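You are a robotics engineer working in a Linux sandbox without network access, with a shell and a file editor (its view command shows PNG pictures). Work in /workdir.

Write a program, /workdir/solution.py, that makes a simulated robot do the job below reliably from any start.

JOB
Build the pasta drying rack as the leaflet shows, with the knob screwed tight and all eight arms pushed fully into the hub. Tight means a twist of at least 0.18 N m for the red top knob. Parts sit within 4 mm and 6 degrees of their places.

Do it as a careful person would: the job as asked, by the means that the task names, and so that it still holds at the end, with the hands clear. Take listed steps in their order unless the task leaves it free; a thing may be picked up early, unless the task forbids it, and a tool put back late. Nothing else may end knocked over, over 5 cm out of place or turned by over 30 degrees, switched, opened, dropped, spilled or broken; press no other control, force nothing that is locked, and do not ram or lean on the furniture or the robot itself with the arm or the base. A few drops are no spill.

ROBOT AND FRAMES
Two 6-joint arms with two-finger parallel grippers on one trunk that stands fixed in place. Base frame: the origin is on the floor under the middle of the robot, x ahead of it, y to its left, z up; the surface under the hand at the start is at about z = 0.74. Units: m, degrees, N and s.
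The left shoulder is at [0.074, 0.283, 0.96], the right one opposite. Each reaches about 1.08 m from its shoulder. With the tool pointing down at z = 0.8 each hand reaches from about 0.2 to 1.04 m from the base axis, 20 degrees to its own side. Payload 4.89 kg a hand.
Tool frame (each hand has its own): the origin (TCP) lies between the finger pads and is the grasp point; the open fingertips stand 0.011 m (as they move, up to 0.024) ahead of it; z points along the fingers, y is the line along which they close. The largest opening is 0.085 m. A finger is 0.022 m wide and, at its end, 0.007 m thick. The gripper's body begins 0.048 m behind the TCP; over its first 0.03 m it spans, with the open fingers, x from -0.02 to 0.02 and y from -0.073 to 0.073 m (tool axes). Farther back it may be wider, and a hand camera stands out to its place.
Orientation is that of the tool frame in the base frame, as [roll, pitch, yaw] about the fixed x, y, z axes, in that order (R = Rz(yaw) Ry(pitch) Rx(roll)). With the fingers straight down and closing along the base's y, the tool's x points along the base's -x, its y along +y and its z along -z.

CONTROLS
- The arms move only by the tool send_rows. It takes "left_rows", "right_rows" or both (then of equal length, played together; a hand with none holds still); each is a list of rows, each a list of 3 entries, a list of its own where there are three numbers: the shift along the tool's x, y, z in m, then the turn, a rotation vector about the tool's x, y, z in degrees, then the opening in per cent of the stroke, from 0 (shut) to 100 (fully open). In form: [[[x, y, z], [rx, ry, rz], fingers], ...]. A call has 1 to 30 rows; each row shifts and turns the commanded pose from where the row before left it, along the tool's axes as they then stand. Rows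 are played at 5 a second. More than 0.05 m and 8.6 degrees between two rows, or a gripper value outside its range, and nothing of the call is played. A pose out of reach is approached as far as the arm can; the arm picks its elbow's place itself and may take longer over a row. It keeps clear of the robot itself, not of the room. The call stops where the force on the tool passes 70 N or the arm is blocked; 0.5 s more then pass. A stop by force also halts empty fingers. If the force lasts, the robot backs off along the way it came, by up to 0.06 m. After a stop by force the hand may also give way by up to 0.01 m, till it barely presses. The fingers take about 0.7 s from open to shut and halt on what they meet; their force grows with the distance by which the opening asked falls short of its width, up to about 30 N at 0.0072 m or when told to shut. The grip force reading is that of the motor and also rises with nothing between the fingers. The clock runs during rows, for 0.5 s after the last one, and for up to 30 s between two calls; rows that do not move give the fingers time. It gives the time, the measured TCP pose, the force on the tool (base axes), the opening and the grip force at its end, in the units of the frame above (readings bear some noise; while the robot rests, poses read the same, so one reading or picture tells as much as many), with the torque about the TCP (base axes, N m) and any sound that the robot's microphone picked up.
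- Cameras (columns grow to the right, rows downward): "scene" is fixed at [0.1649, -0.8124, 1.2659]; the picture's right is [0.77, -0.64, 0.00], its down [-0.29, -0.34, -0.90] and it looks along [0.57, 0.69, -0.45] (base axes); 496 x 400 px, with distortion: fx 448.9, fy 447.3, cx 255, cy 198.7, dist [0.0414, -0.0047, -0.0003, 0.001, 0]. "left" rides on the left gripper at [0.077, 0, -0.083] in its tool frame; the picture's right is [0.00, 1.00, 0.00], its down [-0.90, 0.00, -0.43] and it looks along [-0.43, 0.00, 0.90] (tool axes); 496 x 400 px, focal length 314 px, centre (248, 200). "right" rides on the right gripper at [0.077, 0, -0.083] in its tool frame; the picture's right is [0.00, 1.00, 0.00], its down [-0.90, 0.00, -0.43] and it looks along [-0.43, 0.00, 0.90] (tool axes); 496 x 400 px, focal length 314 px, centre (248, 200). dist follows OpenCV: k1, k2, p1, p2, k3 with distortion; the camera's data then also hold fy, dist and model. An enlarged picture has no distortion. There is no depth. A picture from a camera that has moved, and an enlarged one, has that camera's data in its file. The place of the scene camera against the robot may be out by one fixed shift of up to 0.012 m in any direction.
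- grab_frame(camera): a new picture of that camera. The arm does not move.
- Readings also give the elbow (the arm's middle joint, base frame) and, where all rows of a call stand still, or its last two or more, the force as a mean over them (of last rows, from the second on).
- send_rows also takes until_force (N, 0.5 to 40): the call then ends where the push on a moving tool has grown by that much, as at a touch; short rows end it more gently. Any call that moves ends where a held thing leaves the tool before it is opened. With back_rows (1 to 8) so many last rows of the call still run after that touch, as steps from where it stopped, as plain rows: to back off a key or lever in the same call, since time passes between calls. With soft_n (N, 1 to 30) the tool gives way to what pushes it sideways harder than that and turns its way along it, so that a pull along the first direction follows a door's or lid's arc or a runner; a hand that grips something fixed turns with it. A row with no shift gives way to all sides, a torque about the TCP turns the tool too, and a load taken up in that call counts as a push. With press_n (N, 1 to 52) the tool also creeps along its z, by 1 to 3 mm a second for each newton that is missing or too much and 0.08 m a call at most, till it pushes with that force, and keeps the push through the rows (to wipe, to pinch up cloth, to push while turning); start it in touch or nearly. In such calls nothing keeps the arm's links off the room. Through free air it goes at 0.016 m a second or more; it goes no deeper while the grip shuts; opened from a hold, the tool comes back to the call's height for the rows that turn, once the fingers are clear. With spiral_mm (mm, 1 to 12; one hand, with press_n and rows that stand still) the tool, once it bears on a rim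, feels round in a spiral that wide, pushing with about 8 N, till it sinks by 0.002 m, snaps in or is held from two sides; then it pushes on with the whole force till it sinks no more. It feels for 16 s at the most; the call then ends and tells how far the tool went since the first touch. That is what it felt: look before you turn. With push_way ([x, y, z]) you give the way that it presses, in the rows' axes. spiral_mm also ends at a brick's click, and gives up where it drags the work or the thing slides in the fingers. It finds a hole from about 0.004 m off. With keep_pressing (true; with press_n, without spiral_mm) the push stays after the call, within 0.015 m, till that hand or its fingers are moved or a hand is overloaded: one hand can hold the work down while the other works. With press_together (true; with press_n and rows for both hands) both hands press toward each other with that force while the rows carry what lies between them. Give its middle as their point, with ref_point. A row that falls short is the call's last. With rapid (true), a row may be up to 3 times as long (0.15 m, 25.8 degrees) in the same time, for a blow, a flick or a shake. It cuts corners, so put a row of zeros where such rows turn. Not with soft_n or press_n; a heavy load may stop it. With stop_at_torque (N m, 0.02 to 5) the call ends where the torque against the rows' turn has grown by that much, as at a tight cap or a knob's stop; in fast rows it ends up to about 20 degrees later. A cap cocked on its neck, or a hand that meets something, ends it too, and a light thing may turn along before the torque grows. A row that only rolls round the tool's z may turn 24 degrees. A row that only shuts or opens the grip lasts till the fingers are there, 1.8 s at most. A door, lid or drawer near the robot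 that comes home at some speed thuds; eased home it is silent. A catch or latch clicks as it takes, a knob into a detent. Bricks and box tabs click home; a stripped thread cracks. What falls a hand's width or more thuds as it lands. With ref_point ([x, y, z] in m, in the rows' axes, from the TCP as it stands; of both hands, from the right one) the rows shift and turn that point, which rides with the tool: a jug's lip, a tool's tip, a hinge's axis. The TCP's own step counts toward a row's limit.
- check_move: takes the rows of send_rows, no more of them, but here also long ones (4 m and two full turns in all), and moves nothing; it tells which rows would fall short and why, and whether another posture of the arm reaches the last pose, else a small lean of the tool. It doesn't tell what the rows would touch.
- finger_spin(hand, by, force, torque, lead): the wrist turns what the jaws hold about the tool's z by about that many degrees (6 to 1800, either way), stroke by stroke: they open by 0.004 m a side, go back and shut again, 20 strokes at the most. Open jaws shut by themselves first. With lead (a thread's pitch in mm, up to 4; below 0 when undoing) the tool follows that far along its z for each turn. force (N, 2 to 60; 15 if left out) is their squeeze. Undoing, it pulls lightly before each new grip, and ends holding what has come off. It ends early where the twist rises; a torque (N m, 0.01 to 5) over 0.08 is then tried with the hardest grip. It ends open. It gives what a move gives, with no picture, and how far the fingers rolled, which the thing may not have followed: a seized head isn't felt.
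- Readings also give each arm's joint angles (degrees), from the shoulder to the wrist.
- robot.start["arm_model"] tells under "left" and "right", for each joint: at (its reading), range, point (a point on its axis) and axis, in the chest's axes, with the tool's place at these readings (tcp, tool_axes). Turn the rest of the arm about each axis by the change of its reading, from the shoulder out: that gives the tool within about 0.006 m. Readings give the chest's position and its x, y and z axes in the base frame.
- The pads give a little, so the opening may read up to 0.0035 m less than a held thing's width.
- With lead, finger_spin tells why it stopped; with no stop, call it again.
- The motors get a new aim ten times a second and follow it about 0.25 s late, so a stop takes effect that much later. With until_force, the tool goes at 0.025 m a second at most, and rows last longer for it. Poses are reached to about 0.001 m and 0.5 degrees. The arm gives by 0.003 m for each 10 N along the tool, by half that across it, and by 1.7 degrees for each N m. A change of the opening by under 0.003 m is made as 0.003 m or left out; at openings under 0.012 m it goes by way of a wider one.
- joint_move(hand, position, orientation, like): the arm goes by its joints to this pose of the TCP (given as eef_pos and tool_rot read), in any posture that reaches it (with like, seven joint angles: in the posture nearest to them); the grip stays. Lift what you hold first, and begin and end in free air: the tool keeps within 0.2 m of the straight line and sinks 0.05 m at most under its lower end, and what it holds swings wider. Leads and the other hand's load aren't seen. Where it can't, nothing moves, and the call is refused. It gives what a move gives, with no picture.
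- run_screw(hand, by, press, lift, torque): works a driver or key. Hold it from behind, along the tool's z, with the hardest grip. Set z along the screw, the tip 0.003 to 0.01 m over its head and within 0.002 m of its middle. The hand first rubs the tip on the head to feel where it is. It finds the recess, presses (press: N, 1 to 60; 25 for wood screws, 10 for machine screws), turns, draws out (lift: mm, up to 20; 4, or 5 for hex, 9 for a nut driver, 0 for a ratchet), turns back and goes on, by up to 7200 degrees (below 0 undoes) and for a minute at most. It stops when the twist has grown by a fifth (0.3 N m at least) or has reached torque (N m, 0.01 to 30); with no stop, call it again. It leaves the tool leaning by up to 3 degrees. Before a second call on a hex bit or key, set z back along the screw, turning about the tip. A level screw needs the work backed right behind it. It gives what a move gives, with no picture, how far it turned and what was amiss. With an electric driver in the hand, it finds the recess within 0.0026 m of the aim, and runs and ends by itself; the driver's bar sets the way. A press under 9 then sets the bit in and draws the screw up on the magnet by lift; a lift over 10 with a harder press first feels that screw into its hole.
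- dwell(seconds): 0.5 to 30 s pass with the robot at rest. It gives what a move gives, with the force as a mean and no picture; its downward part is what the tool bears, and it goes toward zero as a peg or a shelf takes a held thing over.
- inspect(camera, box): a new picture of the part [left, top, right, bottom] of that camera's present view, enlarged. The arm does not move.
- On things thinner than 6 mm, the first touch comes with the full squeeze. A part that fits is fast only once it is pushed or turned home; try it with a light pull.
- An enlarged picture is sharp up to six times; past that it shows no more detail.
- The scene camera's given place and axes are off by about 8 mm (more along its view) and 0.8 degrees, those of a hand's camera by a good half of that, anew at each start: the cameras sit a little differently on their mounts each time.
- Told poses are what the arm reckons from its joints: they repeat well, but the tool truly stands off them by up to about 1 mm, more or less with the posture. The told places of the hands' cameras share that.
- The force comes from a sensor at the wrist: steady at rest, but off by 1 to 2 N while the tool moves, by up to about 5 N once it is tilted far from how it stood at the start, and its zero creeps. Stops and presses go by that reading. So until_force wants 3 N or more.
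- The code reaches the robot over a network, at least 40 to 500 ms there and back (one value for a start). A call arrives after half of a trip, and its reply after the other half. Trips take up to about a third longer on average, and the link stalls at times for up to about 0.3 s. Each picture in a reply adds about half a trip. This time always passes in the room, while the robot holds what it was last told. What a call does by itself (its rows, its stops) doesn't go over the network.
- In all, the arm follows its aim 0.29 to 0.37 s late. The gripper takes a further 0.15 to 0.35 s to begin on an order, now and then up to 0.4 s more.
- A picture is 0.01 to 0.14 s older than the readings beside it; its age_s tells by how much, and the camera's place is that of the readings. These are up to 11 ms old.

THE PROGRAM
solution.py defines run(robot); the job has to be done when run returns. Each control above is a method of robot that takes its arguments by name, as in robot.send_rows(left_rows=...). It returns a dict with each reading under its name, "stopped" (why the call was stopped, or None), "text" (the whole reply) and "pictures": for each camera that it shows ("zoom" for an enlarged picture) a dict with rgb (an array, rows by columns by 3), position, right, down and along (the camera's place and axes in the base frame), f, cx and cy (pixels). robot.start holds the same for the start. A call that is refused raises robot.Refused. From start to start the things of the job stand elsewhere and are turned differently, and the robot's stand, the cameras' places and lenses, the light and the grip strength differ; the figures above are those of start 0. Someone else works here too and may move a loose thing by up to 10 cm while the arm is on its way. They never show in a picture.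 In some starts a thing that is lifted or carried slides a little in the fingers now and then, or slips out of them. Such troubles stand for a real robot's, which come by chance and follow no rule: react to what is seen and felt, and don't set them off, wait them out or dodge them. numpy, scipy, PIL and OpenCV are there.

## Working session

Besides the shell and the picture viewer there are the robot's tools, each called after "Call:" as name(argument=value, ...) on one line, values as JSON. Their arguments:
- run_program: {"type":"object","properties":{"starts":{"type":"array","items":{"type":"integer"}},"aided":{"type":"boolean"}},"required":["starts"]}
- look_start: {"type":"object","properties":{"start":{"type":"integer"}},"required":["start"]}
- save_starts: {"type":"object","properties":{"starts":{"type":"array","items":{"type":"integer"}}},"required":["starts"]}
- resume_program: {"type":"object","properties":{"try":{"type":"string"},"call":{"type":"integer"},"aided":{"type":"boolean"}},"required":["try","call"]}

Start 0 reads:
time_s: 0.0
left_eef_pos: [0.6155, 0.342, 1.059]
left_tool_rot: [-180.0, 0.0, -180.0]
left_wrist_force: [0.0, 0.0, 0.0]
left_torque: [0.0, 0.0, 0.0]
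left_opening: 0.0851
left_gripper_force: 0.0
left_joint angles: [-5.8, 8.2, 0.0, 93.5, 101.8, 90.0, -5.8]
left_elbow: [0.121, 0.4189, 1.3809]
right_eef_pos: [0.5361, -0.1643, 1.0666]
right_tool_rot: [180.0, 0.1, -180.0]
right_wrist_force: [0.0, 0.0, 0.0]
right_torque: [0.0, 0.0, 0.0]
right_opening: 0.0851
right_gripper_force: 0.0
right_joint angles: [13.9, 5.2, 0.0, 95.8, 101.1, 90.0, 13.9]
right_elbow: [0.0959, -0.4039, 1.3831]
chest position: [0.0001, -0.0002, 0.9599]
chest axes: [[1.0, 0.0, 0.0], [0.0, 1.0, 0.0], [0.0, 0.0, 1.0]]
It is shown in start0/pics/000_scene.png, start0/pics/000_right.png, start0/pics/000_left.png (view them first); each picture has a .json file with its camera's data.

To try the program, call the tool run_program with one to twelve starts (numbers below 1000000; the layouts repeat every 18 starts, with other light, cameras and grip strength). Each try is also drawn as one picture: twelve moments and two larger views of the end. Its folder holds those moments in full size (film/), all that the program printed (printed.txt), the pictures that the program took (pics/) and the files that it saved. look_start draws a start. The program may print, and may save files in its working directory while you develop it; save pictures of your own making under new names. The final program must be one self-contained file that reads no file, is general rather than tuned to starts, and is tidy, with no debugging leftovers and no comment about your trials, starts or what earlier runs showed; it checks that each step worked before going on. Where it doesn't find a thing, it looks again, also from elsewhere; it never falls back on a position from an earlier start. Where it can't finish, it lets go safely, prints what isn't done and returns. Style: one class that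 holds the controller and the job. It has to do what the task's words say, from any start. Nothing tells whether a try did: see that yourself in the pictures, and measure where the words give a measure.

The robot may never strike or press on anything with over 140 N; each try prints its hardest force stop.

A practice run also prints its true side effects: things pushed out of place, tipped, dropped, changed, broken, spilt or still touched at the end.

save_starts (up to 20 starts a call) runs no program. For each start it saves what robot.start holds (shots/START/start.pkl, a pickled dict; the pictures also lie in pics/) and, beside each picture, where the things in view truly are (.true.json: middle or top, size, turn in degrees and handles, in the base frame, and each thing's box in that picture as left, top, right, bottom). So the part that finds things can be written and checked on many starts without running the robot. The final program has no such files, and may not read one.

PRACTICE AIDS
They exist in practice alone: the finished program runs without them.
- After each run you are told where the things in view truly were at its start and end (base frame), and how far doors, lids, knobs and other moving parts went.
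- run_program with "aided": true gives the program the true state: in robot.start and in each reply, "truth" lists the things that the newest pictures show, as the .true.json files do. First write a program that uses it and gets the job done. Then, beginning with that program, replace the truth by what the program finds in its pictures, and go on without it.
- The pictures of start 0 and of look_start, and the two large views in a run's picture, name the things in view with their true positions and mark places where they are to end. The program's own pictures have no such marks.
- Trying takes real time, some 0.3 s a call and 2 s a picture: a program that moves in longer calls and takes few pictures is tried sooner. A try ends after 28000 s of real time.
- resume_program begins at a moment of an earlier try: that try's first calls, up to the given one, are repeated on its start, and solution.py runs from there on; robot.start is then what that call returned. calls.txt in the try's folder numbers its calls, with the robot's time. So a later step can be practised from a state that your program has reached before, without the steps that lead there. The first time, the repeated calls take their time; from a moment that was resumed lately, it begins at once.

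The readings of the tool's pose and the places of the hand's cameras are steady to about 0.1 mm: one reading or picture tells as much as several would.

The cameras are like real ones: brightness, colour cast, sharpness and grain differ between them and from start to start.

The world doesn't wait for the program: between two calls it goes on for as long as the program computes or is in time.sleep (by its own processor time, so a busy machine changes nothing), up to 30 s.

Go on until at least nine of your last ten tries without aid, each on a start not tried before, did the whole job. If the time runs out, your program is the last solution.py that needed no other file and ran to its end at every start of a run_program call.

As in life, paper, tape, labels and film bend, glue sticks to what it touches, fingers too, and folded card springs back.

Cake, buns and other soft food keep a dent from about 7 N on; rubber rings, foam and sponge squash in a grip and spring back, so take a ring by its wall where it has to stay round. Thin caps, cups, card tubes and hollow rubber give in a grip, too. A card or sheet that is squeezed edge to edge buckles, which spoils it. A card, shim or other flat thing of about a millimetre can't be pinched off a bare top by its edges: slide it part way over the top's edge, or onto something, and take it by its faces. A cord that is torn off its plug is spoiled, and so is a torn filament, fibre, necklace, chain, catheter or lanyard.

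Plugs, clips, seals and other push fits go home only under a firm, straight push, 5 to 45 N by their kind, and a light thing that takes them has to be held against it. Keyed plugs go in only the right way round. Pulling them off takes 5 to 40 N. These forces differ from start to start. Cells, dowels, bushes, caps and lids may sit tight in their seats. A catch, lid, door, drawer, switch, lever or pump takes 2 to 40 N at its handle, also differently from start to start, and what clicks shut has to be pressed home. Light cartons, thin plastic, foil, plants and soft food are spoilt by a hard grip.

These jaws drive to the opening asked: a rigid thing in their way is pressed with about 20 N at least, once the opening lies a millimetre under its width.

```bash
cd /workdir; ls -laR . | head -50; cat start0/pics/*.json; nproc; free -g; python3 -V
```

```text
.:
total 16
drwxr-xr-x  4 agent agent 4096 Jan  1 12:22 .
drwxr-xr-x 22 root  root  4096 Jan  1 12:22 ..
drwxr-xr-x  2 agent agent 4096 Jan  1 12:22 pics
drwxr-xr-x  3 agent agent 4096 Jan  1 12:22 start0

./pics:
total 8
drwxr-xr-x 2 agent agent 4096 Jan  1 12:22 .
drwxr-xr-x 4 agent agent 4096 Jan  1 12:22 ..

./start0:
total 12
drwxr-xr-x 3 agent agent 4096 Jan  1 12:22 .
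drwxr-xr-x 4 agent agent 4096 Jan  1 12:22 ..
drwxr-xr-x 2 agent agent 4096 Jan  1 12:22 pics

./start0/pics:
total 824
drwxr-xr-x 2 agent agent   4096 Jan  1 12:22 .
drwxr-xr-x 3 agent agent   4096 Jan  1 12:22 ..
-rw-r--r-- 1 agent agent    196 Jan  1  1970 000_left.json
-rw-r--r-- 1 agent agent 255279 Jan  1  1970 000_left.png
-rw-r--r-- 1 agent agent    198 Jan  1  1970 000_right.json
-rw-r--r-- 1 agent agent 273342 Jan  1  1970 000_right.png
-rw-r--r-- 1 agent agent    273 Jan  1  1970 000_scene.json
-rw-r--r-- 1 agent agent 287985 Jan  1  1970 000_scene.png
{"position": [0.5381, 0.3426, 1.1415], "right": [0.0005, 1.0, -0.0012], "down": [0.9027, 0.0001, 0.4303], "along": [0.4303, -0.0013, -0.9027], "f": 313.5, "cx": 248.0, "cy": 200.0, "age_s": 0.031}{"position": [0.4591, -0.1636, 1.1483], "right": [0.0006, 1.0, -0.0004], "down": [0.9023, -0.0005, 0.4311], "along": [0.4311, -0.0006, -0.9023], "f": 313.5, "cx": 248.0, "cy": 200.0, "age_s": 0.029}{"position": [0.1649, -0.8124, 1.2659], "right": [0.7674, -0.6412, 0.0], "down": [-0.2858, -0.342, -0.8952], "along": [0.574, 0.6869, -0.4457], "f": 448.9, "cx": 255.0, "cy": 198.7, "fy": 447.3, "dist": [0.0414, -0.0047, -0.0003, 0.001, 0], "model": "radial", "age_s": 0.1}2
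               total        used        free      shared  buff/cache   available
Mem:               3           0           3           0           0           3
Swap:              0           0           0
Python 3.13.15
```

View /workdir/start0/pics/000_scene.png

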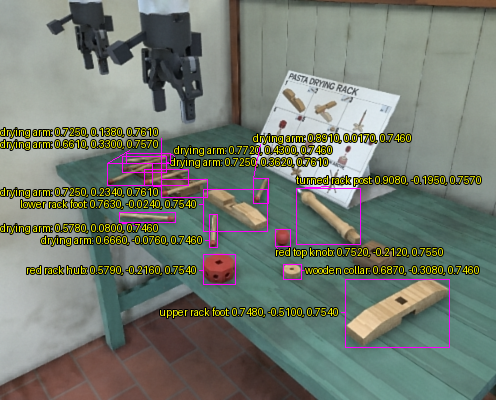

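View /workdir/start0/pics/000_right.png

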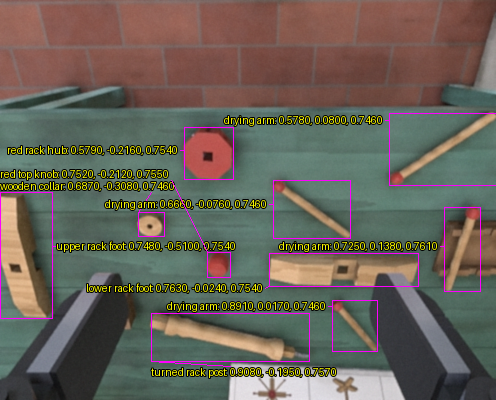

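View /workdir/start0/pics/000_left.png

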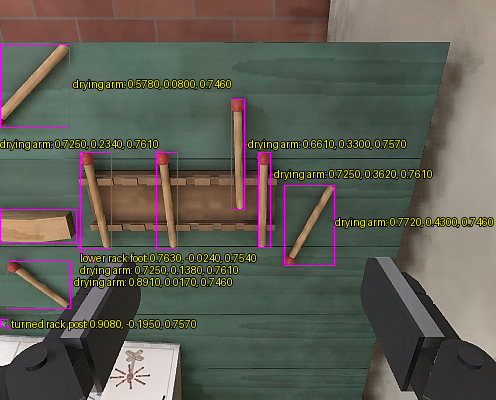

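Call:
save_starts(starts=[0,1,2,3,4,5,6,7,8,9,10,11,12,13,14,15,16,17])

```text
shots/0: start.pkl, pics/000_scene.true.json, pics/000_right.true.json, pics/000_left.true.json
shots/1: start.pkl, pics/000_scene.true.json, pics/000_right.true.json, pics/000_left.true.json
shots/2: start.pkl, pics/000_scene.true.json, pics/000_right.true.json, pics/000_left.true.json
shots/3: start.pkl, pics/000_scene.true.json, pics/000_right.true.json, pics/000_left.true.json
shots/4: start.pkl, pics/000_scene.true.json, pics/000_right.true.json, pics/000_left.true.json
shots/5: start.pkl, pics/000_scene.true.json, pics/000_right.true.json, pics/000_left.true.json
shots/6: start.pkl, pics/000_scene.true.json, pics/000_right.true.json, pics/000_left.true.json
shots/7: start.pkl, pics/000_scene.true.json, pics/000_right.true.json, pics/000_left.true.json
shots/8: start.pkl, pics/000_scene.true.json, pics/000_right.true.json, pics/000_left.true.json
shots/9: start.pkl, pics/000_scene.true.json, pics/000_right.true.json, pics/000_left.true.json
shots/10: start.pkl, pics/000_scene.true.json, pics/000_right.true.json, pics/000_left.true.json
shots/11: start.pkl, pics/000_scene.true.json, pics/000_right.true.json, pics/000_left.true.json
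shots/12: start.pkl, pics/000_scene.true.json, pics/000_right.true.json, pics/000_left.true.json
shots/13: start.pkl, pics/000_scene.true.json, pics/000_right.true.json, pics/000_left.true.json
shots/14: start.pkl, pics/000_scene.true.json, pics/000_right.true.json, pics/000_left.true.json
shots/15: start.pkl, pics/000_scene.true.json, pics/000_right.true.json, pics/000_left.true.json
shots/16: start.pkl, pics/000_scene.true.json, pics/000_right.true.json, pics/000_left.true.json
shots/17: start.pkl, pics/000_scene.true.json, pics/000_right.true.json, pics/000_left.true.json
```

```bash
cd /workdir; ls -R shots | head -40; cat shots/0/pics/*scene*.true.json; pip list 2>/dev/null
```

```text
shots:
0
1
10
11
12
13
14
15
16
17
2
3
4
5
6
7
8
9

shots/0:
pics
start.pkl

shots/0/pics:
000_left.json
000_left.png
000_left.true.json
000_right.json
000_right.png
000_right.true.json
000_scene.json
000_scene.png
000_scene.true.json

shots/1:
pics
start.pkl

shots/1/pics:
{"time_s": 0.0, "things": [{"name": "lower rack foot", "centre": [0.763, -0.024, 0.754], "size": [0.22, 0.036, 0.028], "yaw": -92.0, "tilt": 0, "foot_top_z": [0.74, 0.768], "box": [203, 189, 267, 231]}, {"name": "upper rack foot", "centre": [0.748, -0.51, 0.754], "size": [0.036, 0.22, 0.028], "yaw": 85.0, "tilt": 0, "foot_top_z": [0.74, 0.768], "box": [345, 279, 449, 347]}, {"name": "turned rack post", "centre": [0.908, -0.195, 0.757], "size": [0.034, 0.034, 0.279], "yaw": 162.0, "tilt": 90, "foot_top_z": [0.739, 0.774], "box": [296, 188, 360, 244]}, {"name": "red rack hub", "centre": [0.579, -0.216, 0.754], "size": [0.058, 0.058, 0.028], "yaw": -94.0, "tilt": 0, "foot_top_z": [0.74, 0.768], "box": [203, 254, 235, 284]}, {"name": "wooden collar", "centre": [0.687, -0.308, 0.746], "size": [0.034, 0.034, 0.012], "yaw":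 136.0, "tilt": 0, "foot_top_z": [0.74, 0.752], "box": [283, 264, 301, 279]}, {"name": "drying arm", "centre": [0.725, 0.362, 0.761], "size": [0.14, 0.016, 0.016], "yaw": 180.0, "tilt": 0, "foot_top_z": [0.753, 0.769], "box": [122, 156, 166, 172]}, {"name": "drying arm", "centre": [0.772, 0.43, 0.746], "size": [0.14, 0.016, 0.016], "yaw": -23.0, "tilt": 15, "foot_top_z": [0.735, 0.757], "box": [126, 153, 170, 163]}, {"name": "drying arm", "centre": [0.578, 0.08, 0.746], "size": [0.14, 0.016, 0.016], "yaw": -52.0, "tilt": 15, "foot_top_z": [0.735, 0.757], "box": [119, 212, 175, 222]}, {"name": "drying arm", "centre": [0.891, 0.017, 0.746], "size": [0.14, 0.016, 0.016], "yaw": -143.0, "tilt": 15, "foot_top_z": [0.735, 0.757], "box": [253, 178, 268, 203]}, {"name": "drying arm", "centre": [0.725, 0.234, 0.761], "size": [0.14, 0.016, 0.016], "yaw": 180.0, "tilt": 0, "foot_top_z": [0.753, 0.769], "box": [144, 169, 188, 185]}, {"name": "drying arm", "centre": [0.666, -0.076, 0.746], "size": [0.14, 0.016, 0.016], "yaw": -127.0, "tilt": 15, "foot_top_z": [0.735, 0.757], "box": [209, 214, 217, 247]}, {"name": "drying arm", "centre": [0.661, 0.33, 0.757], "size": [0.14, 0.016, 0.016], "yaw": -179.0, "tilt": 8, "foot_top_z": [0.739, 0.775], "box": [107, 163, 152, 185]}, {"name": "drying arm", "centre": [0.725, 0.138, 0.761], "size": [0.14, 0.016, 0.016], "yaw": 180.0, "tilt": 0, "foot_top_z": [0.753, 0.769], "box": [161, 179, 207, 197]}, {"name": "red top knob", "centre": [0.752, -0.212, 0.755], "size": [0.032, 0.032, 0.031], "yaw": 79.0, "tilt": 0, "foot_top_z": [0.74, 0.771], "box": [275, 229, 290, 246]}]}
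```

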